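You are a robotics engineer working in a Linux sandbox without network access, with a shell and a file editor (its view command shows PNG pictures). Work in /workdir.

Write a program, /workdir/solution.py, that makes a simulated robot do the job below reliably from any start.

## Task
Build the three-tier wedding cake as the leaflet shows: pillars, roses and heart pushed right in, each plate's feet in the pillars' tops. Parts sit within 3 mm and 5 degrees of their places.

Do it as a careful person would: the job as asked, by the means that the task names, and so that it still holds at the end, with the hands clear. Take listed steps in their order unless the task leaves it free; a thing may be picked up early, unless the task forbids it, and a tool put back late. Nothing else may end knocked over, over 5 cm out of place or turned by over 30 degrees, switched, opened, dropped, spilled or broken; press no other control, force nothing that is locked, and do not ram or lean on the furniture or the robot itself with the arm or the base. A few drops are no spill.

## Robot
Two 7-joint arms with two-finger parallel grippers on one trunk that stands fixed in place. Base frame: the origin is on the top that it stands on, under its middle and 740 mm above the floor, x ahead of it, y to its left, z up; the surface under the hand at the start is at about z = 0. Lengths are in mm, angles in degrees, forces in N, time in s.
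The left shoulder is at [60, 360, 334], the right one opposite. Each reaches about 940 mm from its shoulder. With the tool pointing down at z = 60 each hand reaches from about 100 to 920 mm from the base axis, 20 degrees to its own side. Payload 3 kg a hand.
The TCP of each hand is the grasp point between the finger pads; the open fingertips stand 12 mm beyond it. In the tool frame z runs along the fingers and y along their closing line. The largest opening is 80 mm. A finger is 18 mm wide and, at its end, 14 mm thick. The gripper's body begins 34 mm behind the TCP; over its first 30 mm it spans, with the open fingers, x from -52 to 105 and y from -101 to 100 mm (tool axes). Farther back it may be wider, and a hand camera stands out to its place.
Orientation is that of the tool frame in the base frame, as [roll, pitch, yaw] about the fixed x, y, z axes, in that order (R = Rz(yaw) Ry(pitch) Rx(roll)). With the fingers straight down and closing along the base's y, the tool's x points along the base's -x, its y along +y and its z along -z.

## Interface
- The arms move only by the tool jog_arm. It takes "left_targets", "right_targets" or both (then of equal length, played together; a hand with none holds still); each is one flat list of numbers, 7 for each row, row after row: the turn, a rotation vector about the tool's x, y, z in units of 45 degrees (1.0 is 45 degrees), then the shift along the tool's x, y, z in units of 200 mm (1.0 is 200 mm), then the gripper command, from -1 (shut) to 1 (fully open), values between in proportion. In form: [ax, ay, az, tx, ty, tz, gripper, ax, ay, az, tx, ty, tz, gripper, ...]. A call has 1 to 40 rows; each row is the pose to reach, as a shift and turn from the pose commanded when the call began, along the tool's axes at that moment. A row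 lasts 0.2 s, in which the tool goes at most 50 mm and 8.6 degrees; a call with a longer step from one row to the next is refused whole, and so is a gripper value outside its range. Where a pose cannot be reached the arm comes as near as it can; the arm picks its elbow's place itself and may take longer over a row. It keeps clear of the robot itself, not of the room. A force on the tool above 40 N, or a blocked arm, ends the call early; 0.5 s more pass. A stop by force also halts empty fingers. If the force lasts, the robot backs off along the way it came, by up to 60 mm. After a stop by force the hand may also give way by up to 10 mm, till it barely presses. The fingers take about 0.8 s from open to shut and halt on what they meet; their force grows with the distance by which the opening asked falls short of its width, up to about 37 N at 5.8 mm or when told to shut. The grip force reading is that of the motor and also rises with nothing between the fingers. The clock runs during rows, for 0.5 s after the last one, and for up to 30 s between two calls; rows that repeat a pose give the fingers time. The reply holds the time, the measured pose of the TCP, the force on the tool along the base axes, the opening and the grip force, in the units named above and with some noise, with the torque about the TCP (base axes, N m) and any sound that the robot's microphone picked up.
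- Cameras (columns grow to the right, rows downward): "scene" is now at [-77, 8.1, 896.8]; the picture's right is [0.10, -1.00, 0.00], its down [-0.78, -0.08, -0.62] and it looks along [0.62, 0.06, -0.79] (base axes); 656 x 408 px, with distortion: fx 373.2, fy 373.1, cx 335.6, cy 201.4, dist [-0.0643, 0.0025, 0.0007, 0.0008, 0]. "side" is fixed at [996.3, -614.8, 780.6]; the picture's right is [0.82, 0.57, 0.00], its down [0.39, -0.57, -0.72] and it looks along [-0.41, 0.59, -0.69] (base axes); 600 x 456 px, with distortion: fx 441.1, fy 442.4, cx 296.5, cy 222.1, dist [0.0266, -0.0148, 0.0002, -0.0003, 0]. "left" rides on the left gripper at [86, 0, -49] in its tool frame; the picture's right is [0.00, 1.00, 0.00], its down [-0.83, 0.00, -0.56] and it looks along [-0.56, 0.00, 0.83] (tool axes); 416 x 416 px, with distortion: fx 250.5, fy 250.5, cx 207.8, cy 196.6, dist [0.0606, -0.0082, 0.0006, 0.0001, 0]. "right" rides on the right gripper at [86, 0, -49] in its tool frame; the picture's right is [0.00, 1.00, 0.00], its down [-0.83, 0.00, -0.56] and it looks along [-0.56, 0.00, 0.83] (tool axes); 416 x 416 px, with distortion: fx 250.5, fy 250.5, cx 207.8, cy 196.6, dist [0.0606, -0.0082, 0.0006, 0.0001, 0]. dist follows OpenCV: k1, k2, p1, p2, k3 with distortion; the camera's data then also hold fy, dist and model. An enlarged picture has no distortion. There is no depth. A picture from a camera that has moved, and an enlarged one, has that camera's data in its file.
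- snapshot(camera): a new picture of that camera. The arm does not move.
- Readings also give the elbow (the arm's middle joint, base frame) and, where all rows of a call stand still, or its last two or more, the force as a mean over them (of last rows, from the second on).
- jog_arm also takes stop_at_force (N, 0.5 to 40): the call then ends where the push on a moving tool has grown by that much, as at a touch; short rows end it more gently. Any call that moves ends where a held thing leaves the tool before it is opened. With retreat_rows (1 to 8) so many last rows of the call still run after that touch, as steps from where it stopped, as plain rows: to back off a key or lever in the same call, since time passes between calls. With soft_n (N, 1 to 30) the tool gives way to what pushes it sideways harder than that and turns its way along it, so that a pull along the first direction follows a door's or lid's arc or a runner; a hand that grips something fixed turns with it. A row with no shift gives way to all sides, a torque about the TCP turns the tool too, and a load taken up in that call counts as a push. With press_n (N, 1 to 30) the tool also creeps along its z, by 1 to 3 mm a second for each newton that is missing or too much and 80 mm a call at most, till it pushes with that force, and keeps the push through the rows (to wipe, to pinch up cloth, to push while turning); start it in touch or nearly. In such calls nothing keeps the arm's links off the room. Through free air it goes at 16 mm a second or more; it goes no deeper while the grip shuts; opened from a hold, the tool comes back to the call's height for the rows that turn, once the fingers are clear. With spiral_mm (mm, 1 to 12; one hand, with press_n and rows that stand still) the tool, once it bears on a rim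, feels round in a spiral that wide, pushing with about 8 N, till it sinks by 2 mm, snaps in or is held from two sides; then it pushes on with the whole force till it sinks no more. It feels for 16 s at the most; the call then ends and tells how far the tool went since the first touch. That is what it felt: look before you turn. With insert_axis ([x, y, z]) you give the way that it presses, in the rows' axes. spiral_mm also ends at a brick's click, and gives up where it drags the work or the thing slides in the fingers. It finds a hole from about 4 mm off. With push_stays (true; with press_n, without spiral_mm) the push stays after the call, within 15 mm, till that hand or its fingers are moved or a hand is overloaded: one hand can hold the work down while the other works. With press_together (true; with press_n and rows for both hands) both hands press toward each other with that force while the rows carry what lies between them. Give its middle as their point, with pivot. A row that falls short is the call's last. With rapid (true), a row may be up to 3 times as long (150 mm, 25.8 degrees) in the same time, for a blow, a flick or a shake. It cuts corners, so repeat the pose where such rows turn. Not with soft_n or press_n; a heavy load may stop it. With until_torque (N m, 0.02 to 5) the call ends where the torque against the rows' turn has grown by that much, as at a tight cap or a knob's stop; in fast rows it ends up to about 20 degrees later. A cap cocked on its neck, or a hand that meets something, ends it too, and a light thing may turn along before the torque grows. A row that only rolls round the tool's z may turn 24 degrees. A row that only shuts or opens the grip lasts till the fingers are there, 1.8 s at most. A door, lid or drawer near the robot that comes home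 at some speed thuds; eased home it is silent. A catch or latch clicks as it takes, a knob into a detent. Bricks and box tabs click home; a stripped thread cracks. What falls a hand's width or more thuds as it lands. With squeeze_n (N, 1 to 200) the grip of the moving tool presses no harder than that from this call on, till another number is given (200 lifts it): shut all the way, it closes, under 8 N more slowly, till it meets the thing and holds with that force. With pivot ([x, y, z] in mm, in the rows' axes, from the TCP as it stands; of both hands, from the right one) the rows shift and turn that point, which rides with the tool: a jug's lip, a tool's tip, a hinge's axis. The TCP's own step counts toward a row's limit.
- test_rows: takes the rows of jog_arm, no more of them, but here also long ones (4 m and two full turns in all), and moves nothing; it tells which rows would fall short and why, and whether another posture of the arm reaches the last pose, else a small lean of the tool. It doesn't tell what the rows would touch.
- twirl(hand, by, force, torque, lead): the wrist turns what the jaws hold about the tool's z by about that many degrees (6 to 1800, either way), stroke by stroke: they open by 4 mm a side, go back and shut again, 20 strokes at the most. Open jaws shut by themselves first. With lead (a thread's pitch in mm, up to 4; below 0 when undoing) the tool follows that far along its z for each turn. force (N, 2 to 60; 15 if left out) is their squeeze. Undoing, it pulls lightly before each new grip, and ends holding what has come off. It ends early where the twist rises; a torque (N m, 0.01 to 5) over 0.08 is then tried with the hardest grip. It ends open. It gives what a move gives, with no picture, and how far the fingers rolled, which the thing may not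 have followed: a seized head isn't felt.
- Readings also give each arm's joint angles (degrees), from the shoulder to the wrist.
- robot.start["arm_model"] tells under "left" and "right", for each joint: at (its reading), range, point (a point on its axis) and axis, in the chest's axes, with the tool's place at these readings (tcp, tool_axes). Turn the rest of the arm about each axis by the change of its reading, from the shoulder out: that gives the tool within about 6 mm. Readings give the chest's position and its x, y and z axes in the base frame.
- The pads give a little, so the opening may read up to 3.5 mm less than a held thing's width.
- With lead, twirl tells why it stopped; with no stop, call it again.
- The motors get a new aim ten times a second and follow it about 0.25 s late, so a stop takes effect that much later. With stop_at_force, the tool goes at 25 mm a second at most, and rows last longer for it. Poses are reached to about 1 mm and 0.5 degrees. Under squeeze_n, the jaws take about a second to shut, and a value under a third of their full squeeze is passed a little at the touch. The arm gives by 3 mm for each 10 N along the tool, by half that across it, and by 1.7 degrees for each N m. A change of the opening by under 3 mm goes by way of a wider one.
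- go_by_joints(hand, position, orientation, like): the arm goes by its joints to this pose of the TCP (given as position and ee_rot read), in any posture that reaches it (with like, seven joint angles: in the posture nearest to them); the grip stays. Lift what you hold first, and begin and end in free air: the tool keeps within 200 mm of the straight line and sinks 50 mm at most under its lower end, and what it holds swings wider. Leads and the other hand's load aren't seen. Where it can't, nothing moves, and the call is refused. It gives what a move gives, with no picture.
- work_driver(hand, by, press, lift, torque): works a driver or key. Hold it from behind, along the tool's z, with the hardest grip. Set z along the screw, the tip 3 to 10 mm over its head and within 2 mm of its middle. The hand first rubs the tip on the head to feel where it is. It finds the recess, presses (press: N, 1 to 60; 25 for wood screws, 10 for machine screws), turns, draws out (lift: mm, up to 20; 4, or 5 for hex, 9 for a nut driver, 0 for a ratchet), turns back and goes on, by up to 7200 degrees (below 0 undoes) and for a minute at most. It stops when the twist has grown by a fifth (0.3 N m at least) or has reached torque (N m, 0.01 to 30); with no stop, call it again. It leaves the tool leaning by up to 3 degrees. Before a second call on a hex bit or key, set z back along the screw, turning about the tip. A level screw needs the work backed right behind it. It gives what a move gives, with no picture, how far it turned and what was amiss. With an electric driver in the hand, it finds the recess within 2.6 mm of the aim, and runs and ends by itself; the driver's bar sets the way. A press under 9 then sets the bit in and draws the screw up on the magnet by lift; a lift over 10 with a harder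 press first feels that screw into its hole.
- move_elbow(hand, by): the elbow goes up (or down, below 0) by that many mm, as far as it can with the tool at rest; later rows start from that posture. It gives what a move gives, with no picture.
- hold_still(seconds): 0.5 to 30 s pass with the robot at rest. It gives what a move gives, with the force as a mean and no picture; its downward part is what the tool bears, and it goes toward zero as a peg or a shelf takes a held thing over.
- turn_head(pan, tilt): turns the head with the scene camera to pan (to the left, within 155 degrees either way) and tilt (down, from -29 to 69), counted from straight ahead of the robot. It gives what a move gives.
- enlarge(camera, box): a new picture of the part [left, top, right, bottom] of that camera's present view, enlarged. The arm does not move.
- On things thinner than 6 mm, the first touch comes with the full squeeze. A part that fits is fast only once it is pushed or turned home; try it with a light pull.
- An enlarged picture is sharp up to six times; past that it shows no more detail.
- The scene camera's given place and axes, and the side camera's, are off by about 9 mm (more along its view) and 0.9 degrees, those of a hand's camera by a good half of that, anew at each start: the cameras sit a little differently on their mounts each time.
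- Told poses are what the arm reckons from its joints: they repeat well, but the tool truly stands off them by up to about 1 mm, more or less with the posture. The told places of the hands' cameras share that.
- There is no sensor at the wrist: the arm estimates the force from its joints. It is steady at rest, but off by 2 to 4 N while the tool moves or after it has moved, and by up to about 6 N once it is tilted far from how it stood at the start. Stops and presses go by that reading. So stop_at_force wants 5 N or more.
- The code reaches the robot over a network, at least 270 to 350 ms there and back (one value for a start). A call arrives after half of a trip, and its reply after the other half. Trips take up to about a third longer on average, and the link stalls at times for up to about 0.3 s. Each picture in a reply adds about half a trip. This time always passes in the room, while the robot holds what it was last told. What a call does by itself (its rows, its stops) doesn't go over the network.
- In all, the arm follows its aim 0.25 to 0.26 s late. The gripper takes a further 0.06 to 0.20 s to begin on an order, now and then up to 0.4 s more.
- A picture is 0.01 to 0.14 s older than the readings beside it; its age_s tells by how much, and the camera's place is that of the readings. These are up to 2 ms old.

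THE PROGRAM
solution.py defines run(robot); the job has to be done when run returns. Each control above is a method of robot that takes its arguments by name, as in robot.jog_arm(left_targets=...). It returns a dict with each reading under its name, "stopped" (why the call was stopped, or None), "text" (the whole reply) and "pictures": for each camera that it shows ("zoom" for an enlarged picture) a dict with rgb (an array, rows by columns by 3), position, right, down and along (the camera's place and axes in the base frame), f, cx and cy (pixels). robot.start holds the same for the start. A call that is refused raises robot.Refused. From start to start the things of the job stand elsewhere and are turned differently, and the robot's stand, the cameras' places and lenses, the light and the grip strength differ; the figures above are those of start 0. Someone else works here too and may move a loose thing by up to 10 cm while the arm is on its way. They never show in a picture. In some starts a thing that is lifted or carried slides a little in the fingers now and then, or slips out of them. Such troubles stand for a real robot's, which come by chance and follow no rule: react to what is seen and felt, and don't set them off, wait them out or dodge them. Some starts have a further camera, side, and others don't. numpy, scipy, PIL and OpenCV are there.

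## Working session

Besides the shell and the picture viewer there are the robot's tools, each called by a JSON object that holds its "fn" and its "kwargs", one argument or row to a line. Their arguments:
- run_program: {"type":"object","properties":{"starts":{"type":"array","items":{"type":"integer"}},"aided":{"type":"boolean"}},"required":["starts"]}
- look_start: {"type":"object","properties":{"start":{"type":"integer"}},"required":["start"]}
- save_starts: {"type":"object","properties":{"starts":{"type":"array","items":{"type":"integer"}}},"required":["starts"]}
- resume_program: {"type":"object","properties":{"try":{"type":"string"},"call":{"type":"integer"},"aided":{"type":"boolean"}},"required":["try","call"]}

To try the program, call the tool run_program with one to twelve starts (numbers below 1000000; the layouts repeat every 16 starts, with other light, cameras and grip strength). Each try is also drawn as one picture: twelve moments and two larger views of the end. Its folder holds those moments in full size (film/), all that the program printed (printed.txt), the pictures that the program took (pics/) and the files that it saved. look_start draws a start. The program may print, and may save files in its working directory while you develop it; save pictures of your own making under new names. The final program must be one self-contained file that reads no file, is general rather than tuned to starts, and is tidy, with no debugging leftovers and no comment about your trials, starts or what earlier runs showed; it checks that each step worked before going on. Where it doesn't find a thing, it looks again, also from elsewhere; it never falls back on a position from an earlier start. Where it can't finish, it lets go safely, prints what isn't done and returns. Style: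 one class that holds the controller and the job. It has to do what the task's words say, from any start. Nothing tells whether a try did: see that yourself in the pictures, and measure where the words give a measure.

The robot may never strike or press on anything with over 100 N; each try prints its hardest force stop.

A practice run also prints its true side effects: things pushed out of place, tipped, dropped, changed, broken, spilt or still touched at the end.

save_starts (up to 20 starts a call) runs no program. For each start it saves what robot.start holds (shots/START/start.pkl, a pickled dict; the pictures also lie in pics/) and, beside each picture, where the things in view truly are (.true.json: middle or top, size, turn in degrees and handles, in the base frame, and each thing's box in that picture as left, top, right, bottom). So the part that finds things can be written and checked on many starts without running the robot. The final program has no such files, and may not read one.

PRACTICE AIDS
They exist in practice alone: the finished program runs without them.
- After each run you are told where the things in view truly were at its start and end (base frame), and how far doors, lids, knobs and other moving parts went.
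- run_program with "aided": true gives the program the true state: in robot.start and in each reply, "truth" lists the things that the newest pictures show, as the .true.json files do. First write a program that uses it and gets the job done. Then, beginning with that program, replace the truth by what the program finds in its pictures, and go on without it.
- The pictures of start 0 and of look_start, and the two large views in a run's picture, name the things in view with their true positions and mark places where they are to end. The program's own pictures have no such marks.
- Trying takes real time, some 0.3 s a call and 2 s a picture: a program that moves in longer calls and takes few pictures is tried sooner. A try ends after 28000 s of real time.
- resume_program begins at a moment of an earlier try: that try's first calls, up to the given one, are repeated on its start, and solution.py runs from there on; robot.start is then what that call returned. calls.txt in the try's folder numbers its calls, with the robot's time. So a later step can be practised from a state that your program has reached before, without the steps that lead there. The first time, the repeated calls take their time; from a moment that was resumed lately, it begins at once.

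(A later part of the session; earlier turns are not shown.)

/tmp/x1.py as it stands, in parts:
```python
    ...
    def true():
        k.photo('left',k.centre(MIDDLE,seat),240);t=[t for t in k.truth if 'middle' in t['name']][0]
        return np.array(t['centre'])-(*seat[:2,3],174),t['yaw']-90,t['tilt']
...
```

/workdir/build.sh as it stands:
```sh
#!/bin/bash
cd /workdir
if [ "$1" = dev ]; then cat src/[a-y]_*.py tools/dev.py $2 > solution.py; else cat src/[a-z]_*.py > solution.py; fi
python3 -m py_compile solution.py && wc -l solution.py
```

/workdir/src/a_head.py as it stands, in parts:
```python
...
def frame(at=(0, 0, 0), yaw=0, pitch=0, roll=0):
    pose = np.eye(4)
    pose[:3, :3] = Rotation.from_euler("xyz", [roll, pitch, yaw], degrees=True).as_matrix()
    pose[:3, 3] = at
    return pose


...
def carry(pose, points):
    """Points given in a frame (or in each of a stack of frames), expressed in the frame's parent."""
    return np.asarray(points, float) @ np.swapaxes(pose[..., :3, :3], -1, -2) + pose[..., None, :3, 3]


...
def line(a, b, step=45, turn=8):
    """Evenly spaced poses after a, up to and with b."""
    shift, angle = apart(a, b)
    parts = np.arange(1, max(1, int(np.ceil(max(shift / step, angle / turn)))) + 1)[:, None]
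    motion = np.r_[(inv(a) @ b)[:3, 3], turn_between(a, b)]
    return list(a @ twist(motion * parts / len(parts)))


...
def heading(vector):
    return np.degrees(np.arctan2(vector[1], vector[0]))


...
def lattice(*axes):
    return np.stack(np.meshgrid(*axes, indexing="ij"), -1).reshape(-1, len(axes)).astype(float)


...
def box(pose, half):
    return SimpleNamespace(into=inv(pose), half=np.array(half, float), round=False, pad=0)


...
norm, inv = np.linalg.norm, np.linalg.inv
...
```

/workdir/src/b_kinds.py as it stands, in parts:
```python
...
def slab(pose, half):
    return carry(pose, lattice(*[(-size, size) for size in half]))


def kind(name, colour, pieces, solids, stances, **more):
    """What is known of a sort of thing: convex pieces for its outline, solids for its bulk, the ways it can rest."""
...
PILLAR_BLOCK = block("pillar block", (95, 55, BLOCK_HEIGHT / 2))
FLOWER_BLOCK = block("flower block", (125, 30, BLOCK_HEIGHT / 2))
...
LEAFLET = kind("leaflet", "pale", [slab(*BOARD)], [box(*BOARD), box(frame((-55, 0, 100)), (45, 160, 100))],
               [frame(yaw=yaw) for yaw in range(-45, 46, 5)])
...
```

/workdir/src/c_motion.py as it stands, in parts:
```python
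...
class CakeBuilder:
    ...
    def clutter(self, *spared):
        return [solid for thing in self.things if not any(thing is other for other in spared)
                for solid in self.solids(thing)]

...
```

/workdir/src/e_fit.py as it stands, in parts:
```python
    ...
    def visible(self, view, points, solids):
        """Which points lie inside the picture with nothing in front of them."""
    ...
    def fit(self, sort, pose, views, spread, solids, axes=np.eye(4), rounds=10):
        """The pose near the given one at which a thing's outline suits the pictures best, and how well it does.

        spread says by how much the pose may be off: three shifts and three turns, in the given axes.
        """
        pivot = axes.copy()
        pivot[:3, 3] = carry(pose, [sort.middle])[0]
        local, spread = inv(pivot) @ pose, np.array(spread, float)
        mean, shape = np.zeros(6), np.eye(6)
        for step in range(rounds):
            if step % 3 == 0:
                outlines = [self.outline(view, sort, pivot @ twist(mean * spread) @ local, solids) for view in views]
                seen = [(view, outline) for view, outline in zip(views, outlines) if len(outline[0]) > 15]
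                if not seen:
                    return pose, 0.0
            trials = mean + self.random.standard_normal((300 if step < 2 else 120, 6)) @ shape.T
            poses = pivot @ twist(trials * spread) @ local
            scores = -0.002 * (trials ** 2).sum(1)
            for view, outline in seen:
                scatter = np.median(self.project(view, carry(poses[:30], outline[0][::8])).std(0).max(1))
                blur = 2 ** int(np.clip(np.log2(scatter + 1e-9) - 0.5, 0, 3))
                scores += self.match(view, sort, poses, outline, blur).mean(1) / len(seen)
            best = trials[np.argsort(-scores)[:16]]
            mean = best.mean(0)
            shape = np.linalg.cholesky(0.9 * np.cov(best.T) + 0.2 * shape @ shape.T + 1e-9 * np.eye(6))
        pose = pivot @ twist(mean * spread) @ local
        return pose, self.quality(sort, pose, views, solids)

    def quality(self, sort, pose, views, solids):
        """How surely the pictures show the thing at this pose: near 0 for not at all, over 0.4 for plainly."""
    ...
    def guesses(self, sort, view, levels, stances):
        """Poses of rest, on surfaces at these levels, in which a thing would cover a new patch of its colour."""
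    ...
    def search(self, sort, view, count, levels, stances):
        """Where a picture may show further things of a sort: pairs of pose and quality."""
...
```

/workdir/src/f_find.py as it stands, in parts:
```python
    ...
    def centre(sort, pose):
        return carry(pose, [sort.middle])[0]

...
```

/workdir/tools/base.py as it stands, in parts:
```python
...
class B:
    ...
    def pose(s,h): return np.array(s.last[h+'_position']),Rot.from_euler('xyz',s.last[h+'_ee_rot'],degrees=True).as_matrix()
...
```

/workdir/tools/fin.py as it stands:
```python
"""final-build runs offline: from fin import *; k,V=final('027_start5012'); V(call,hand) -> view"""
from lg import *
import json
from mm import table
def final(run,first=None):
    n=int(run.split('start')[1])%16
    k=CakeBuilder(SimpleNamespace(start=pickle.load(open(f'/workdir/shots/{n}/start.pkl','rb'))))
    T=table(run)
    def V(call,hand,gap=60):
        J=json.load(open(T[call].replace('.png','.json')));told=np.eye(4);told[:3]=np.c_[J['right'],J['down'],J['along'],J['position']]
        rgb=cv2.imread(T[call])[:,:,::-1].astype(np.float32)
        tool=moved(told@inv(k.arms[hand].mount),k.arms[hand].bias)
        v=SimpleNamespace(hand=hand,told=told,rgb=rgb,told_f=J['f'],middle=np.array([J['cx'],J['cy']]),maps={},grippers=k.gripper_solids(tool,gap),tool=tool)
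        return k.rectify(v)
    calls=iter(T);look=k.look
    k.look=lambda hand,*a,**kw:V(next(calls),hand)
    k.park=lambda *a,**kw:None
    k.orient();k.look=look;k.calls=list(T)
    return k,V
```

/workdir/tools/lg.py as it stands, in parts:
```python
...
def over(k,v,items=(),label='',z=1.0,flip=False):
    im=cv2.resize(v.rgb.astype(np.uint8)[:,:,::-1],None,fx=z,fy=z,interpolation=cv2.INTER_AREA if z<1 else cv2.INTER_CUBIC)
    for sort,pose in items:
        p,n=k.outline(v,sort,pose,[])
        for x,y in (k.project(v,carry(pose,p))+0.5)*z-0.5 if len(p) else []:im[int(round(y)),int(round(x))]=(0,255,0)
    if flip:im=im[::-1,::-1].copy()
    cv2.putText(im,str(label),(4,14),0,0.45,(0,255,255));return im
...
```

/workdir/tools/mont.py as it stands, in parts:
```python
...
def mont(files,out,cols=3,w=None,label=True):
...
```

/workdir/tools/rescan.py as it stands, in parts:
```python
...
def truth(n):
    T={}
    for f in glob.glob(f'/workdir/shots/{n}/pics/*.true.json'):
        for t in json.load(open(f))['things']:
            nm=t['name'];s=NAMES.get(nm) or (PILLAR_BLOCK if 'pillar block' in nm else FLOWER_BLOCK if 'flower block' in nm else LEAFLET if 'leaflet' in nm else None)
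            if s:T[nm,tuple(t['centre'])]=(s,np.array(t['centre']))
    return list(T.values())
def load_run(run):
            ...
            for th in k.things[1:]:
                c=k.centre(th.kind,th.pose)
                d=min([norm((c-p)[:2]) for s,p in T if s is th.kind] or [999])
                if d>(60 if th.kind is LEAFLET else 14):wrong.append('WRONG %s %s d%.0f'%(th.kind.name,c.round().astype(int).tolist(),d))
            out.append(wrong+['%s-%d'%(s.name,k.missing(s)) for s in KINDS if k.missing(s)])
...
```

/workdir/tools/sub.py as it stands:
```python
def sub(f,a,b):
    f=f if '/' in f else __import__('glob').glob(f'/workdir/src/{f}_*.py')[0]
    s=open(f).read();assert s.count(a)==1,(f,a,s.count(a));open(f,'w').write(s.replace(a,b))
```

```bash
cd /workdir && cat tools/sub.py && python3 - <<'E'
import re
p='tools/rescan.py';s=open(p).read()
s=s.replace("for f in glob.glob(f'/workdir/shots/{n}/pics/*.true.json'):","for f in [f for f in glob.glob('/workdir/shots/*/pics/*.true.json') if int(f.split('/')[3])%16==n]:")
s=s.replace("c=k.centre(th.kind,th.pose)\n","c=th.pose[:3,3] if th.kind.colour=='wood' else k.centre(th.kind,th.pose)\n")
s=s.replace("for s,p in T if s is th.kind] or [999])","for s,p in T if s is th.kind] or [0])")
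s=s.replace("d>(60 if th.kind is LEAFLET else 14)","d>(60 if th.kind is LEAFLET else 8 if th.kind.colour=='wood' else 22)")
open(p,'w').write(s)
E
cat > /tmp/blk.py <<'E'
from rescan import *
# distribution of marks of true and false blocks, with nothing else known
rows=[]
for run in sys.argv[1:]:
    k,V,st=load_run(run);k.things=k.things[:1];line=[]
    for (hand,c,close),s,o in zip(st[:2] if len(st)>1 else [],(PILLAR_BLOCK,FLOWER_BLOCK),(FLOWER_BLOCK,PILLAR_BLOCK)):
        v=V(c,hand,80)
        for sort in s,o:
            m=[]
            for seed in range(3):
                k.random=np.random.default_rng(seed)
                m.append(max([q for p,q in k.search(sort,v,1,(0,),sort.stances)] or [0]))
            line.append(('T' if sort is s else 'f')+sort.name[0]+' '+' '.join('%.2f'%q for q in m))
    print(run.ljust(16),' | '.join(line),flush=True)
E
export OMP_NUM_THREADS=1 OPENBLAS_NUM_THREADS=1; time (cat /tmp/finals.txt | tr ' ' '\n' | PYTHONPATH=$PYTHONPATH:tools xargs -P2 -n10 python3 /tmp/blk.py 2>&1 | sort | tee /tmp/blk_v4.txt)
```

```text
def sub(f,a,b):
    f=f if '/' in f else __import__('glob').glob(f'/workdir/src/{f}_*.py')[0]
    s=open(f).read();assert s.count(a)==1,(f,a,s.count(a));open(f,'w').write(s.replace(a,b))
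027_start1008    Tp 0.74 0.74 0.74 | ff 0.19 0.19 0.18 | Tf 0.78 0.78 0.78 | fp 0.06 0.06 0.06
027_start2001    Tp 0.77 0.76 0.76 | ff 0.07 0.07 0.08 | Tf 0.72 0.72 0.72 | fp 0.15 0.14 0.14
027_start3010    Tp 0.73 0.73 0.73 | ff 0.20 0.24 0.20 | Tf 0.71 0.71 0.71 | fp 0.06 0.07 0.06
027_start4003    Tp 0.75 0.75 0.75 | ff 0.22 0.22 0.22 | Tf 0.78 0.78 0.78 | fp 0.04 0.04 0.04
027_start5012    Tp 0.68 0.69 0.69 | ff 0.13 0.14 0.13 | Tf 0.55 0.55 0.56 | fp 0.10 0.10 0.10
027_start6005    Tp 0.66 0.66 0.66 | ff 0.12 0.12 0.12 | Tf 0.79 0.79 0.79 | fp 0.03 0.03 0.03
033_start7004    Tp 0.68 0.68 0.68 | ff 0.18 0.18 0.18 | Tf 0.75 0.75 0.75 | fp 0.09 0.09 0.09
033_start7008    Tp 0.73 0.73 0.73 | ff 0.17 0.17 0.17 | Tf 0.77 0.77 0.77 | fp 0.06 0.06 0.06
033_start7010    Tp 0.19 0.19 0.19 | ff 0.19 0.19 0.19 | Tf 0.73 0.73 0.73 | fp 0.03 0.03 0.03
033_start7012    Tp 0.74 0.74 0.74 | ff 0.17 0.17 0.17 | Tf 0.63 0.63 0.64 | fp 0.10 0.10 0.10
033_start7015    Tp 0.19 0.73 0.19 | ff 0.19 0.19 0.19 | Tf 0.77 0.77 0.77 | fp 0.08 0.08 0.08
033_start7022    Tp 0.84 0.84 0.84 | ff 0.27 0.27 0.27 | Tf 0.65 0.66 0.66 | fp 0.04 0.04 0.04
034_start8001    Tp 0.60 0.60 0.60 | ff 0.06 0.08 0.06 | Tf 0.52 0.52 0.51 | fp 0.15 0.10 0.10
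034_start8003    Tp 0.77 0.77 0.77 | ff 0.22 0.22 0.22 | Tf 0.83 0.83 0.83 | fp 0.11 0.11 0.11
034_start8005    Tp 0.14 0.14 0.14 | ff 0.13 0.13 0.12 | Tf 0.73 0.73 0.73 | fp 0.04 0.04 0.04
034_start8008    Tp 0.77 0.77 0.77 | ff 0.32 0.32 0.32 | Tf 0.65 0.65 0.66 | fp 0.07 0.06 0.07
034_start8010    Tp 0.29 0.60 0.61 | ff 0.17 0.17 0.17 | Tf 0.76 0.76 0.76 | fp 0.07 0.07 0.07
034_start8015    Tp 0.80 0.80 0.80 | ff 0.28 0.24 0.28 | Tf 0.68 0.68 0.68 | fp 0.06 0.07 0.04
042_start31209   Tp 0.78 0.78 0.78 | ff 0.29 0.29 0.29 | Tf 0.57 0.57 0.58 | fp 0.11 0.11 0.11
042_start44406   Tp 0.75 0.75 0.75 | ff 0.24 0.24 0.25 | Tf 0.78 0.78 0.78 | fp 0.22 0.22 0.22
042_start52811   Tp 0.75 0.75 0.75 | ff 0.07 0.07 0.08 | Tf 0.73 0.74 0.74 | fp 0.05 0.05 0.05
042_start60813   Tp 0.15 0.15 0.15 | ff 0.11 0.11 0.11 | Tf 0.77 0.78 0.77 | fp 0.07 0.07 0.06
042_start73604   Tp 0.73 0.73 0.73 | ff 0.17 0.17 0.17 | Tf 0.59 0.58 0.59 | fp 0.10 0.10 0.10
042_start86408   Tp 0.80 0.80 0.80 | ff 0.30 0.30 0.30 | Tf 0.72 0.70 0.72 | fp 0.12 0.12 0.12
043_start112000  Tp 0.74 0.74 0.74 | ff 0.17 0.17 0.17 | Tf 0.72 0.72 0.73 | fp 0.06 0.06 0.06
043_start128001  Tp 0.78 0.78 0.78 | ff 0.21 0.21 0.21 | Tf 0.72 0.72 0.72 | fp 0.14 0.14 0.14
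043_start144002  Tp 0.76 0.76 0.76 | ff 0.20 0.20 0.23 | Tf 0.73 0.73 0.73 | fp 0.06 0.06 0.06
043_start160003  Tp 0.75 0.75 0.75 | ff 0.22 0.22 0.22 | Tf 0.68 0.68 0.68 | fp 0.05 0.05 0.08
043_start176014  Tp 0.82 0.82 0.82 | ff 0.25 0.25 0.25 | Tf 0.72 0.72 0.72 | fp 0.04 0.04 0.04
047_start200000  Tp 0.72 0.72 0.73 | ff 0.17 0.17 0.17 | Tf 0.73 0.74 0.74 | fp 0.05 0.04 0.04
047_start200002  Tp 0.74 0.74 0.74 | ff 0.19 0.25 0.25 | Tf 0.78 0.78 0.78 | fp 0.13 0.06 0.06
047_start200004  Tp 0.71 0.71 0.71 | ff 0.17 0.16 0.16 | Tf 0.58 0.58 0.58 | fp 0.09 0.09 0.09
047_start200008  Tp 0.82 0.82 0.83 | ff 0.32 0.32 0.32 | Tf 0.68 0.69 0.68 | fp 0.11 0.11 0.10
047_start200010  Tp 0.70 0.66 0.69 | ff 0.16 0.16 0.16 | Tf 0.75 0.75 0.76 | fp 0.08 0.08 0.08
047_start200014  Tp 0.80 0.80 0.80 | ff 0.23 0.24 0.23 | Tf 0.78 0.78 0.78 | fp 0.09 0.09 0.09
048_start300001  Tp 0.77 0.77 0.77 | ff 0.20 0.20 0.20 | Tf 0.72 0.72 0.72 | fp 0.12 0.12 0.12
048_start300003  Tp 0.14 0.14 0.14 | ff 0.32 0.32 0.32 | Tf 0.68 0.68 0.69 | fp 0.05 0.05 0.07
048_start300005  Tp 0.14 0.14 0.14 | ff 0.12 0.12 0.12 | Tf 0.72 0.72 0.72 | fp 0.06 0.06 0.06
048_start300006  Tp 0.77 0.77 0.77 | ff 0.20 0.20 0.20 | Tf 0.74 0.74 0.74 | fp 0.06 0.06 0.05
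048_start300009  Tp 0.18 0.18 0.18 | ff 0.26 0.26 0.26 | Tf 0.60 0.60 0.61 | fp 0.11 0.11 0.11
real	0m53.085s
user	1m42.924s
sys	0m0.913s
```

```bash
cd /workdir && PYTHONPATH=$PYTHONPATH:tools python3 - <<'E'
from sub import sub
sub('b','''def kind(name, colour, pieces, solids, stances, **more):
    """What is known of a sort of thing: convex pieces for its outline, solids for its bulk, the ways it can rest."""
    chance = np.random.default_rng(0)
    sizes = np.array([np.sort(np.ptp(piece, axis=0))[1:].prod() for piece in pieces])
    chosen = [pieces[i] for i in chance.choice(len(pieces), 60, p=sizes / sizes.sum())]
    core = np.array([chance.dirichlet((0.7, 0.7, 0.7)) @ chance.choice(piece, 3, replace=False) for piece in chosen])
''','''def scatter(pieces):
    """Sixty points spread through convex pieces."""
    chance = np.random.default_rng(0)
    sizes = np.array([np.sort(np.ptp(piece, axis=0))[1:].prod() for piece in pieces])
    chosen = [pieces[i] for i in chance.choice(len(pieces), 60, p=sizes / sizes.sum())]
    return np.array([chance.dirichlet((0.7, 0.7, 0.7)) @ chance.choice(piece, 3, replace=False) for piece in chosen])


def kind(name, colour, pieces, solids, stances, core=None, **more):
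    """What is known of a sort of thing: convex pieces for its outline, solids for its bulk, the ways it can rest.

    Its colour is looked for at the points of its core.
    """
    core = scatter(pieces) if core is None else core
''')
sub('b','''    return kind(name, "wood", [slab(frame(), half)], [box(frame(), half)],
                [frame((0, 0, half[2]), yaw) for yaw in range(0, 180, 6)], faces=[slab(frame(), half)[1::2]])
''','''    stances = [frame((0, 0, half[2]), yaw) for yaw in range(0, 180, 6)]
    core = lattice(np.linspace(-0.92, 0.92, 12), np.linspace(-0.85, 0.85, 5), [0.5]) * half
    return kind(name, "wood", [slab(frame(), half)], [box(frame(), half)], stances, core,
                faces=[slab(frame(), half)[1::2]], sure=0.42)
''')
E
grep -n "scatter" src/*.py; sed -i 's/scatter = np.median/wobble = np.median/; s/np.log2(scatter + 1e-9)/np.log2(wobble + 1e-9)/' src/e_fit.py; ./build.sh
export OMP_NUM_THREADS=1 OPENBLAS_NUM_THREADS=1; time (cat /tmp/finals.txt | tr ' ' '\n' | PYTHONPATH=$PYTHONPATH:tools xargs -P2 -n10 python3 /tmp/blk.py 2>&1 | sort | tee /tmp/blk_v5.txt)
```

```text
src/b_kinds.py:12:def scatter(pieces):
src/b_kinds.py:25:    core = scatter(pieces) if core is None else core
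src/e_fit.py:106:                scatter = np.median(self.project(view, carry(poses[:30], outline[0][::8])).std(0).max(1))
src/e_fit.py:107:                blur = 2 ** int(np.clip(np.log2(scatter + 1e-9) - 0.5, 0, 3))
1813 solution.py
027_start1008    Tp 0.74 0.74 0.74 | ff 0.16 0.16 0.16 | Tf 0.78 0.78 0.78 | fp 0.12 0.12 0.12
027_start2001    Tp 0.77 0.77 0.76 | ff 0.16 0.16 0.16 | Tf 0.72 0.72 0.72 | fp 0.06 0.07 0.05
027_start3010    Tp 0.73 0.73 0.73 | ff 0.22 0.22 0.22 | Tf 0.72 0.72 0.72 | fp 0.07 0.14 0.12
027_start4003    Tp 0.75 0.75 0.75 | ff 0.28 0.28 0.28 | Tf 0.77 0.78 0.78 | fp 0.10 0.10 0.10
027_start5012    Tp 0.69 0.69 0.69 | ff 0.15 0.15 0.14 | Tf 0.70 0.70 0.70 | fp 0.10 0.10 0.10
027_start6005    Tp 0.66 0.66 0.66 | ff 0.09 0.09 0.09 | Tf 0.78 0.79 0.79 | fp 0.07 0.07 0.07
033_start7004    Tp 0.68 0.68 0.68 | ff 0.19 0.19 0.19 | Tf 0.76 0.76 0.75 | fp 0.12 0.10 0.05
033_start7008    Tp 0.73 0.73 0.73 | ff 0.15 0.15 0.15 | Tf 0.77 0.77 0.77 | fp 0.11 0.11 0.11
033_start7010    Tp 0.75 0.74 0.75 | ff 0.21 0.18 0.18 | Tf 0.73 0.73 0.73 | fp 0.10 0.10 0.10
033_start7012    Tp 0.74 0.74 0.74 | ff 0.17 0.17 0.17 | Tf 0.79 0.79 0.79 | fp 0.10 0.10 0.10
033_start7015    Tp 0.73 0.73 0.73 | ff 0.24 0.24 0.24 | Tf 0.75 0.75 0.75 | fp 0.12 0.12 0.07
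033_start7022    Tp 0.84 0.84 0.84 | ff 0.29 0.29 0.29 | Tf 0.69 0.69 0.69 | fp 0.12 0.12 0.12
034_start8001    Tp 0.59 0.60 0.60 | ff 0.14 0.14 0.14 | Tf 0.52 0.52 0.52 | fp 0.13 0.13 0.13
034_start8003    Tp 0.77 0.77 0.77 | ff 0.29 0.29 0.29 | Tf 0.83 0.83 0.83 | fp 0.10 0.10 0.10
034_start8005    Tp 0.65 0.66 0.66 | ff 0.10 0.10 0.10 | Tf 0.73 0.73 0.73 | fp 0.09 0.09 0.09
034_start8008    Tp 0.81 0.81 0.81 | ff 0.32 0.32 0.32 | Tf 0.73 0.73 0.73 | fp 0.10 0.10 0.10
034_start8010    Tp 0.70 0.70 0.70 | ff 0.18 0.18 0.18 | Tf 0.76 0.76 0.76 | fp 0.14 0.12 0.12
034_start8015    Tp 0.80 0.80 0.80 | ff 0.26 0.26 0.26 | Tf 0.67 0.67 0.67 | fp 0.02 0.10 0.10
042_start31209   Tp 0.78 0.78 0.78 | ff 0.21 0.16 0.21 | Tf 0.70 0.70 0.70 | fp 0.14 0.14 0.14
042_start44406   Tp 0.75 0.75 0.75 | ff 0.21 0.21 0.21 | Tf 0.78 0.78 0.78 | fp 0.16 0.15 0.08
042_start52811   Tp 0.75 0.75 0.75 | ff 0.21 0.21 0.21 | Tf 0.74 0.74 0.74 | fp 0.09 0.09 0.09
042_start60813   Tp 0.63 0.63 0.63 | ff 0.11 0.11 0.11 | Tf 0.80 0.80 0.79 | fp 0.11 0.11 0.11
042_start73604   Tp 0.73 0.73 0.73 | ff 0.16 0.16 0.16 | Tf 0.73 0.73 0.73 | fp 0.11 0.11 0.11
042_start86408   Tp 0.80 0.80 0.80 | ff 0.31 0.31 0.31 | Tf 0.78 0.78 0.78 | fp 0.11 0.11 0.11
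043_start112000  Tp 0.74 0.74 0.74 | ff 0.09 0.09 0.09 | Tf 0.77 0.76 0.76 | fp 0.11 0.11 0.11
043_start128001  Tp 0.78 0.78 0.78 | ff 0.17 0.17 0.17 | Tf 0.72 0.72 0.72 | fp 0.06 0.05 0.06
043_start144002  Tp 0.76 0.76 0.76 | ff 0.22 0.22 0.22 | Tf 0.73 0.73 0.73 | fp 0.06 0.06 0.06
043_start160003  Tp 0.75 0.75 0.75 | ff 0.29 0.29 0.29 | Tf 0.69 0.69 0.69 | fp 0.10 0.10 0.10
043_start176014  Tp 0.82 0.82 0.82 | ff 0.27 0.27 0.27 | Tf 0.73 0.73 0.73 | fp 0.09 0.09 0.09
047_start200000  Tp 0.72 0.72 0.72 | ff 0.15 0.15 0.15 | Tf 0.74 0.74 0.74 | fp 0.12 0.12 0.12
047_start200002  Tp 0.74 0.74 0.74 | ff 0.23 0.23 0.23 | Tf 0.78 0.78 0.78 | fp 0.10 0.10 0.10
047_start200004  Tp 0.71 0.71 0.71 | ff 0.15 0.14 0.15 | Tf 0.74 0.74 0.73 | fp 0.10 0.10 0.10
047_start200008  Tp 0.83 0.83 0.83 | ff 0.31 0.31 0.31 | Tf 0.73 0.73 0.72 | fp 0.12 0.12 0.12
047_start200010  Tp 0.70 0.69 0.69 | ff 0.18 0.18 0.18 | Tf 0.75 0.75 0.75 | fp 0.13 0.14 0.14
047_start200014  Tp 0.80 0.80 0.80 | ff 0.25 0.25 0.25 | Tf 0.78 0.78 0.78 | fp 0.08 0.08 0.08
048_start300001  Tp 0.77 0.77 0.77 | ff 0.17 0.16 0.17 | Tf 0.72 0.72 0.72 | fp 0.06 0.07 0.06
048_start300003  Tp 0.75 0.76 0.75 | ff 0.29 0.29 0.29 | Tf 0.69 0.69 0.69 | fp 0.10 0.10 0.10
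048_start300005  Tp 0.17 0.65 0.17 | ff 0.13 0.13 0.13 | Tf 0.72 0.72 0.72 | fp 0.07 0.10 0.08
048_start300006  Tp 0.77 0.77 0.77 | ff 0.20 0.20 0.20 | Tf 0.74 0.74 0.74 | fp 0.04 0.05 0.05
048_start300009  Tp 0.81 0.81 0.81 | ff 0.21 0.21 0.21 | Tf 0.72 0.71 0.72 | fp 0.13 0.13 0.13
real	0m46.360s
user	1m30.752s
sys	0m0.747s
```

```bash
cd /workdir && export OMP_NUM_THREADS=1 OPENBLAS_NUM_THREADS=1; time (cat /tmp/finals.txt | tr ' ' '\n' | PYTHONPATH=$PYTHONPATH:tools xargs -P2 -n10 python3 tools/rescan.py 2 2>&1 | sort > /tmp/rescan_v5.txt); grep -v '\[\[\], \[\]\]' /tmp/rescan_v5.txt
```

```text
027_start5012 2 10s [['leaflet-1'], []]
033_start7022 3 13s [['tall pillar-1'], ['tall pillar-1']]
034_start8001 3 12s [['WRONG flower block [786, 361, 22] d10', 'middle tier-1'], ['WRONG flower block [786, 361, 22] d10', 'middle tier-1']]
034_start8010 3 11s [['leaflet-1'], ['leaflet-1']]
034_start8015 3 12s [['WRONG short pillar [752, -149, 12] d30'], []]
043_start160003 3 12s [['leaflet-1'], ['leaflet-1']]
043_start176014 3 13s [['tall pillar-1'], ['tall pillar-1']]
047_start200010 3 11s [['leaflet-1'], ['leaflet-1']]
047_start200014 3 12s [['tall pillar-1'], ['tall pillar-1']]
048_start300003 3 11s [['leaflet-1'], ['leaflet-1']]
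real	4m1.686s
user	7m27.590s
sys	0m8.328s
```

```bash
cd /workdir && cat > /tmp/lf.py <<'E'
from rescan import *
ims=[]
for run in sys.argv[1:]:
    k,V,st=load_run(run);k.things=k.things[:1]
    T=[p for s,p in truth(int(run.split('start')[1])%16) if s is LEAFLET]
    print(run,T)
    for hand,c,close in st[::2]:
        v=V(c,hand,80)
        hits=sorted(k.search(LEAFLET,v,1,(0,),LEAFLET.stances),key=lambda h:-h[1])
        print('  ',c,[(p[:2,3].round().tolist(),round(heading(p[:3,0])),round(q,2)) for p,q in hits])
        ims.append(over(k,v,[(LEAFLET,p) for p,q in hits[:1]],run))
mont(ims,'/tmp/m.png',4)
E
PYTHONPATH=$PYTHONPATH:tools python3 /tmp/lf.py 034_start8010 043_start160003 047_start200010 048_start300003
```

```text
034_start8010 [array([ 354., -341.,  133.])]
   31 [([434.0, -309.0], -43, 0.03), ([695.0, 139.0], 18, 0.0), ([764.0, -291.0], 0, 0.0)]
   49 [([507.0, 424.0], -11, 0.05), ([137.0, 70.0], 31, 0.03), ([373.0, -454.0], 13, 0.01), ([279.0, -157.0], 56, 0.01), ([541.0, -246.0], -6, -0.0)]
043_start160003 [array([ 347., -290.,  133.])]
   32 [([389.0, -163.0], 44, 0.08), ([427.0, -341.0], -31, 0.06), ([823.0, 43.0], -17, 0.0)]
   50 [([346.0, -288.0], 6, 0.29), ([393.0, -170.0], 50, 0.04), ([199.0, -15.0], 52, 0.01), ([545.0, 420.0], 14, 0.0)]
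047_start200010 [array([ 354., -341.,  133.])]
   32 [([444.0, -323.0], -41, 0.01), ([851.0, -195.0], -25, 0.0), ([752.0, 130.0], 2, 0.0)]
   50 [([337.0, -306.0], 22, 0.09), ([162.0, -66.0], 56, 0.0), ([550.0, -175.0], -19, 0.0), ([543.0, 355.0], 4, 0.0)]
048_start300003 [array([ 347., -290.,  133.])]
   32 [([407.0, -308.0], -46, 0.04), ([749.0, 121.0], 2, 0.0), ([898.0, -196.0], -39, -0.01)]
   48 [([394.0, -171.0], 50, 0.04), ([301.0, -388.0], 37, 0.03), ([198.0, -14.0], 52, 0.01), ([539.0, 342.0], 5, 0.0)]
```

View /tmp/m.png

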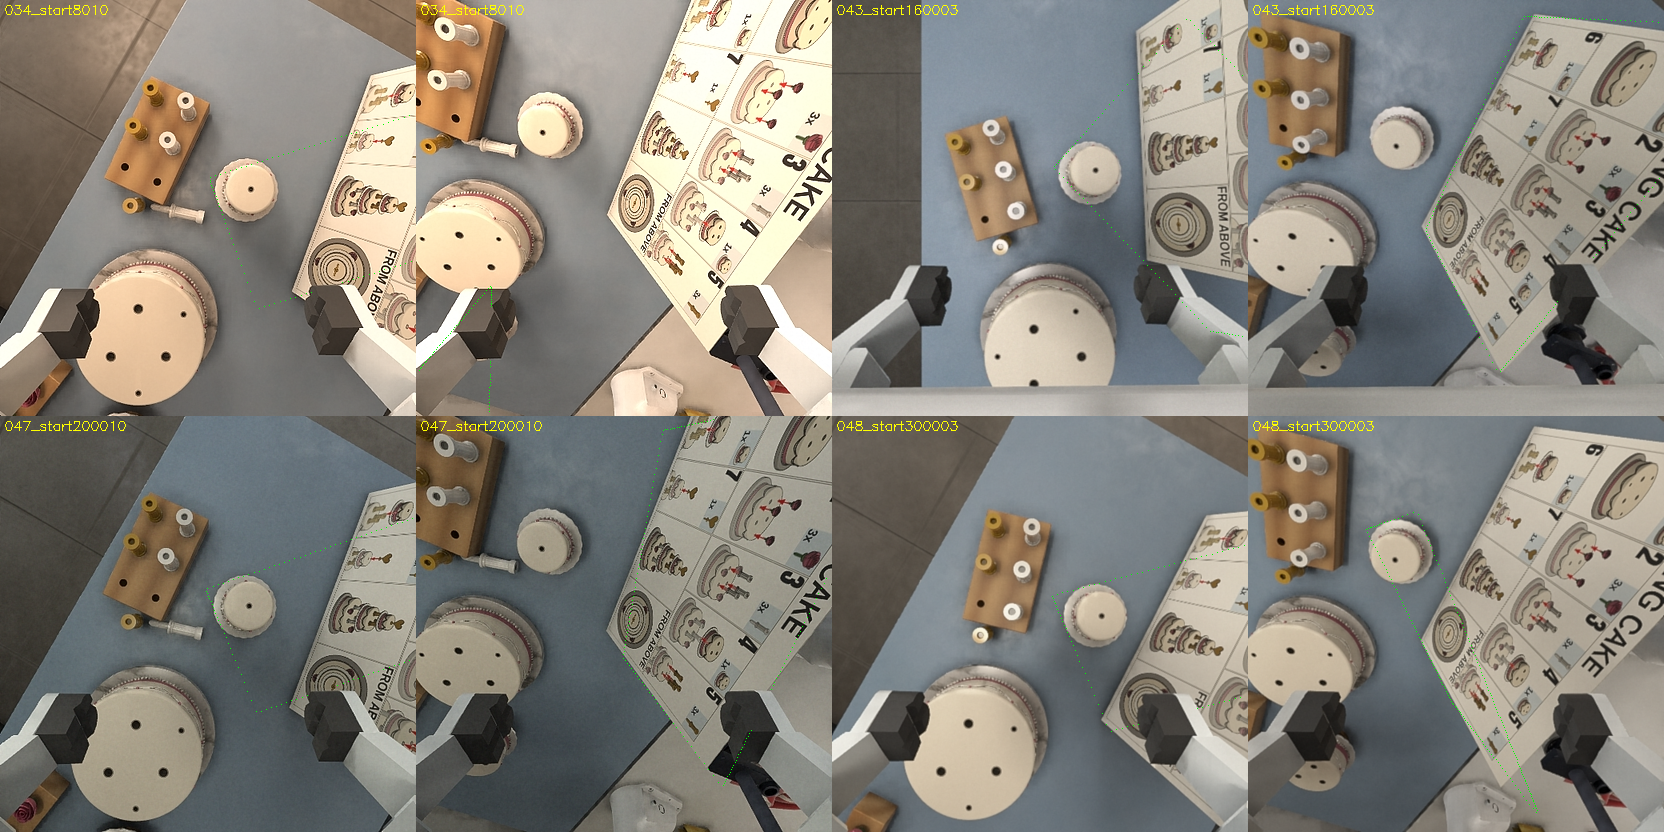

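```bash
cd /workdir && PYTHONPATH=$PYTHONPATH:tools python3 - <<'E'
from sub import sub
sub('e','''        tried, found = [], []
        for pose in self.guesses(sort, view, levels, stances):
            spot = carry(pose, [sort.middle])[0]
            if len(tried) < 4 * count + 3 and not any(norm(spot - other) < 0.8 * sort.width and pose[:3, 2] @ axis > 0.5
                                                      and abs(spot[2] - other[2]) < 5 for other, axis in tried):
''','''        tried, found, spacing = [], [], min(0.8 * sort.width, 40)
        for pose in self.guesses(sort, view, levels, stances):
            spot = carry(pose, [sort.middle])[0]
            if len(tried) < 4 * count + 3 + sort.length // 30 and not any(
                    norm(spot - other) < spacing and pose[:3, 2] @ axis > 0.5 and abs(spot[2] - other[2]) < 5
                    for other, axis in tried):
''')
E
./build.sh; PYTHONPATH=$PYTHONPATH:tools python3 /tmp/lf.py 034_start8010 043_start160003 047_start200010 048_start300003 027_start5012 | cut -c1-200
```

```text
1814 solution.py
034_start8010 [array([ 354., -341.,  133.])]
   31 [([328.0, -200.0], 10, 0.07), ([456.0, -343.0], -28, 0.06), ([875.0, -371.0], 39, 0.05), ([418.0, -205.0], 64, 0.03), ([436.0, -314.0], -40, 0.02), ([423.0, -284.0], -53, 0.02), ([558.0, -145.0]
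   49 [([367.0, -332.0], 18, 0.19), ([366.0, -419.0], 9, 0.05), ([506.0, 424.0], -11, 0.04), ([134.0, 74.0], 31, 0.03), ([414.0, -296.0], 40, 0.02), ([248.0, -141.0], 48, 0.02), ([406.0, -286.0], 39, 
043_start160003 [array([ 347., -290.,  133.])]
   32 [([352.0, -423.0], 3, 0.58), ([352.0, -423.0], 3, 0.57), ([405.0, -422.0], 22, 0.09), ([389.0, -162.0], 44, 0.08), ([428.0, -341.0], -31, 0.06), ([383.0, -170.0], 44, 0.06), ([384.0, -167.0], 43
   50 [([346.0, -289.0], 3, 0.51), ([346.0, -290.0], 3, 0.51), ([346.0, -289.0], 3, 0.51), ([346.0, -289.0], 3, 0.5), ([345.0, -290.0], 4, 0.44), ([235.0, -218.0], -2, 0.17), ([347.0, -250.0], 19, 0.0
047_start200010 [array([ 354., -341.,  133.])]
   32 [([353.0, -338.0], 9, 0.83), ([458.0, -343.0], -28, 0.05), ([457.0, -343.0], -28, 0.05), ([423.0, -281.0], -53, 0.03), ([518.0, -144.0], -46, 0.02), ([424.0, -267.0], -63, 0.02), ([887.0, -176.0
   50 [([355.0, -345.0], 10, 0.42), ([360.0, -333.0], 16, 0.26), ([392.0, -309.0], 31, 0.07), ([374.0, -429.0], 4, 0.07), ([158.0, -260.0], 37, 0.05), ([413.0, -300.0], 38, 0.04), ([328.0, -171.0], 7,
048_start300003 [array([ 347., -290.,  133.])]
   32 [([346.0, -292.0], 3, 1.06), ([343.0, -229.0], 3, 0.15), ([425.0, -340.0], -32, 0.08), ([339.0, -155.0], 3, 0.08), ([427.0, -341.0], -32, 0.08), ([404.0, -184.0], -31, 0.05), ([440.0, -314.0], -
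   48 [([346.0, -291.0], 3, 0.49), ([346.0, -290.0], 3, 0.49), ([346.0, -290.0], 3, 0.49), ([344.0, -289.0], 5, 0.36), ([230.0, -220.0], -6, 0.13), ([219.0, -103.0], 33, 0.07), ([346.0, -252.0], 18, 0
027_start5012 [array([ 362., -259.,  133.])]
   33 [([361.0, -261.0], 2, 1.03), ([361.0, -261.0], 2, 1.03), ([360.0, -261.0], 2, 1.02), ([364.0, -265.0], 1, 0.71), ([313.0, -228.0], 25, 0.08), ([445.0, -295.0], -37, 0.05), ([446.0, -296.0], -37,
```

```bash
cd /workdir && cat > /tmp/lf2.py <<'E'
from rescan import *
for run in sys.argv[1:]:
    k,V,st=load_run(run);k.things=k.things[:1]
    T=[p for s,p in truth(int(run.split('start')[1])%16) if s is LEAFLET];line=''
    for hand,c,close in st[::2]:
        v=V(c,hand,80)
        hits=sorted(k.search(LEAFLET,v,1,(0,),LEAFLET.stances),key=lambda h:-h[1])
        ref=T[0][:2] if T else hits[0][0][:2,3]
        good=[(q,p) for p,q in hits if norm(p[:2,3]-ref)<15];bad=[(q,p) for p,q in hits if norm(p[:2,3]-ref)>=15]
        f=lambda L:'%.2f/%2d'%(L[0][0],k.visible(v,carry(L[0][1],LEAFLET.core),k.clutter()).sum()) if L else '   -   '
        line+='   good '+f(good)+' bad '+f(bad)+' d%3d'%norm(bad[0][1][:2,3]-ref)
    print(run.ljust(16),'T' if T else '?',line,flush=True)
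E
export OMP_NUM_THREADS=1 OPENBLAS_NUM_THREADS=1; time (cat /tmp/finals.txt | tr ' ' '\n' | PYTHONPATH=$PYTHONPATH:tools xargs -P2 -n10 python3 /tmp/lf2.py 2>&1 | sort)
```

```text
027_start1008    T    good 1.02/27 bad 0.33/23 d 90   good 0.59/57 bad 0.38/53 d 15
027_start2001    T    good    -    bad 0.16/27 d 60   good 0.45/44 bad 0.05/33 d769
027_start3010    T    good 1.02/29 bad 0.09/40 d 78   good 0.51/60 bad 0.15/58 d 27
027_start4003    T    good 1.08/27 bad 0.05/33 d 62   good 0.47/52 bad 0.18/58 d 18
027_start5012    T    good 1.03/32 bad 0.08/34 d 57
027_start6005    T    good 1.03/28 bad 0.12/28 d 30
033_start7004    T    good 1.04/32 bad 0.22/26 d129
033_start7008    T    good 0.98/25 bad 0.18/23 d 64
033_start7010    T    good 1.08/31 bad 0.08/33 d 95   good 0.51/60 bad 0.11/59 d 15
033_start7012    T    good 1.07/32 bad 0.05/40 d 81
033_start7015    T    good 1.05/25 bad 0.09/27 d 52
033_start7022    T    good 1.04/30 bad 0.24/36 d 18   good 0.39/58 bad 0.17/59 d 17
034_start8001    T    good 0.90/30 bad 0.22/31 d 19   good 0.51/44 bad 0.09/55 d 90
034_start8003    T    good 1.06/27 bad 0.16/26 d124   good 0.44/52 bad 0.17/57 d 15
034_start8005    T    good 1.07/27 bad 0.08/32 d 55   good 0.53/58 bad 0.15/55 d 31
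034_start8008    T    good 0.89/24 bad 0.06/33 d108   good 0.58/52 bad 0.20/52 d 16
034_start8010    T    good    -    bad 0.07/31 d143   good    -    bad 0.19/49 d 15
034_start8015    T    good 1.01/21 bad 0.05/35 d100   good 0.51/46 bad 0.09/55 d 32
042_start31209   T    good 1.03/36 bad 0.13/34 d 69   good 0.41/56 bad 0.15/50 d217
042_start44406   T    good 1.02/27 bad 0.05/31 d124   good 0.57/58 bad 0.11/39 d178
042_start52811   T    good 1.07/29 bad 0.25/25 d 63   good 0.56/58 bad 0.17/43 d163
042_start60813   T    good 1.07/32 bad 0.32/24 d170   good 0.47/58 bad 0.20/48 d145
042_start73604   T    good 1.05/32 bad 0.06/22 d179
042_start86408   T    good 0.93/26 bad 0.04/31 d104   good 0.54/52 bad 0.08/50 d151
043_start112000  T    good 0.97/25 bad 0.06/32 d102   good 0.57/54 bad 0.16/56 d 20
043_start128001  T    good 1.10/31 bad 0.23/34 d 84
043_start144002  T    good 1.06/31 bad 0.10/33 d 89   good 0.53/59 bad 0.22/58 d 22
043_start160003  T    good    -    bad 0.58/27 d133   good 0.51/50 bad 0.17/47 d133
043_start176014  T    good 1.08/29 bad 0.16/33 d123   good 0.45/58 bad 0.13/59 d 25
047_start200000  T    good 1.02/24 bad 0.26/27 d 61
047_start200002  T    good 1.02/29 bad 0.09/40 d107   good 0.47/60 bad 0.11/58 d 22
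047_start200004  T    good 1.07/33 bad 0.04/39 d 89
047_start200008  T    good 1.04/26 bad 0.07/31 d118
047_start200010  T    good 0.83/29 bad 0.05/38 d104   good 0.42/44 bad 0.07/54 d 49
047_start200014  T    good 1.08/31 bad 0.15/33 d117   good 0.42/58 bad 0.10/59 d 76
048_start300001  T    good    -    bad 0.18/29 d 59   good 0.42/45 bad 0.19/43 d123
048_start300003  T    good 1.06/28 bad 0.15/30 d 61   good 0.49/50 bad 0.13/46 d136
048_start300005  T    good 1.09/28 bad 0.23/28 d 64   good 0.50/58 bad 0.21/58 d 20
048_start300006  T    good 1.03/29 bad 0.36/21 d 89   good 0.61/58 bad 0.23/54 d 22
048_start300009  T    good 1.05/33 bad 0.28/32 d 19   good 0.44/56 bad 0.16/50 d216
real	0m43.154s
user	1m11.995s
sys	0m1.069s
```

```bash
cd /workdir && cat > /tmp/lf3.py <<'E'
from rescan import *
for run in sys.argv[1:]:
    k,V,st=load_run(run);k.things=k.things[:1]
    T=[p for s,p in truth(int(run.split('start')[1])%16) if s is LEAFLET];line=''
    for hand,c,close in st[::2]:
        v=V(c,hand,80);LEAFLET.slender=5
        hits=sorted(k.search(LEAFLET,v,1,(0,),LEAFLET.stances),key=lambda h:-h[1])
        ref=T[0][:2]
        good=[(q,p) for p,q in hits if norm(p[:2,3]-ref)<15];bad=[(q,p) for p,q in hits if norm(p[:2,3]-ref)>=30]
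        def f(L):
            if not L:return '        -        '
            out=[]
            for s in 5,3,2:
                LEAFLET.slender=s;out.append('%.2f'%k.quality(LEAFLET,L[0][1],[v],k.clutter()))
            return ' '.join(out)+'/%2d'%k.visible(v,carry(L[0][1],LEAFLET.core),k.clutter()).sum()
        line+='   good '+f(good)+' bad '+f(bad)
    print(run.ljust(16),line,flush=True)
E
export OMP_NUM_THREADS=1 OPENBLAS_NUM_THREADS=1; time (echo 027_start1008 027_start2001 034_start8010 034_start8015 042_start60813 043_start160003 047_start200010 048_start300001 048_start300006 033_start7022 042_start31209 047_start200000 | tr ' ' '\n' | PYTHONPATH=$PYTHONPATH:tools xargs -P2 -n6 python3 /tmp/lf3.py 2>&1 | sort)
```

```text
027_start1008       good 1.02 1.02 1.02/27 bad 0.33 0.20 0.13/23   good 0.59 0.59 0.59/57 bad 0.11 0.06 0.04/52
027_start2001       good         -         bad 0.16 0.10 0.06/27   good 0.45 0.35 0.23/44 bad 0.05 0.03 0.02/33
033_start7022       good 1.04 1.04 1.04/30 bad 0.23 0.18 0.12/32   good 0.39 0.39 0.31/58 bad 0.11 0.11 0.10/60
034_start8010       good         -         bad 0.07 0.04 0.03/31   good         -         bad 0.05 0.03 0.02/39
034_start8015       good 1.01 1.01 1.01/21 bad 0.05 0.05 0.05/35   good 0.51 0.51 0.51/46 bad 0.09 0.09 0.09/55
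042_start31209      good 1.03 1.03 1.03/36 bad 0.13 0.13 0.13/34   good 0.41 0.41 0.27/56 bad 0.15 0.10 0.06/50
042_start60813      good 1.07 1.07 1.07/32 bad 0.32 0.28 0.19/24   good 0.47 0.47 0.47/58 bad 0.20 0.20 0.20/48
043_start160003     good         -         bad 0.58 0.53 0.35/27   good 0.51 0.51 0.51/50 bad 0.17 0.17 0.17/47
047_start200000     good 1.02 1.02 0.95/24 bad 0.26 0.16 0.10/27
047_start200010     good 0.83 0.77 0.51/29 bad 0.05 0.05 0.05/38   good 0.42 0.25 0.17/44 bad 0.07 0.04 0.03/54
048_start300001     good         -         bad 0.18 0.11 0.07/29   good 0.42 0.32 0.21/45 bad 0.19 0.19 0.19/43
048_start300006     good 1.03 1.03 1.03/29 bad 0.36 0.26 0.17/21   good 0.61 0.61 0.61/58 bad 0.20 0.20 0.19/41
real	0m15.022s
user	0m24.110s
sys	0m0.439s
```

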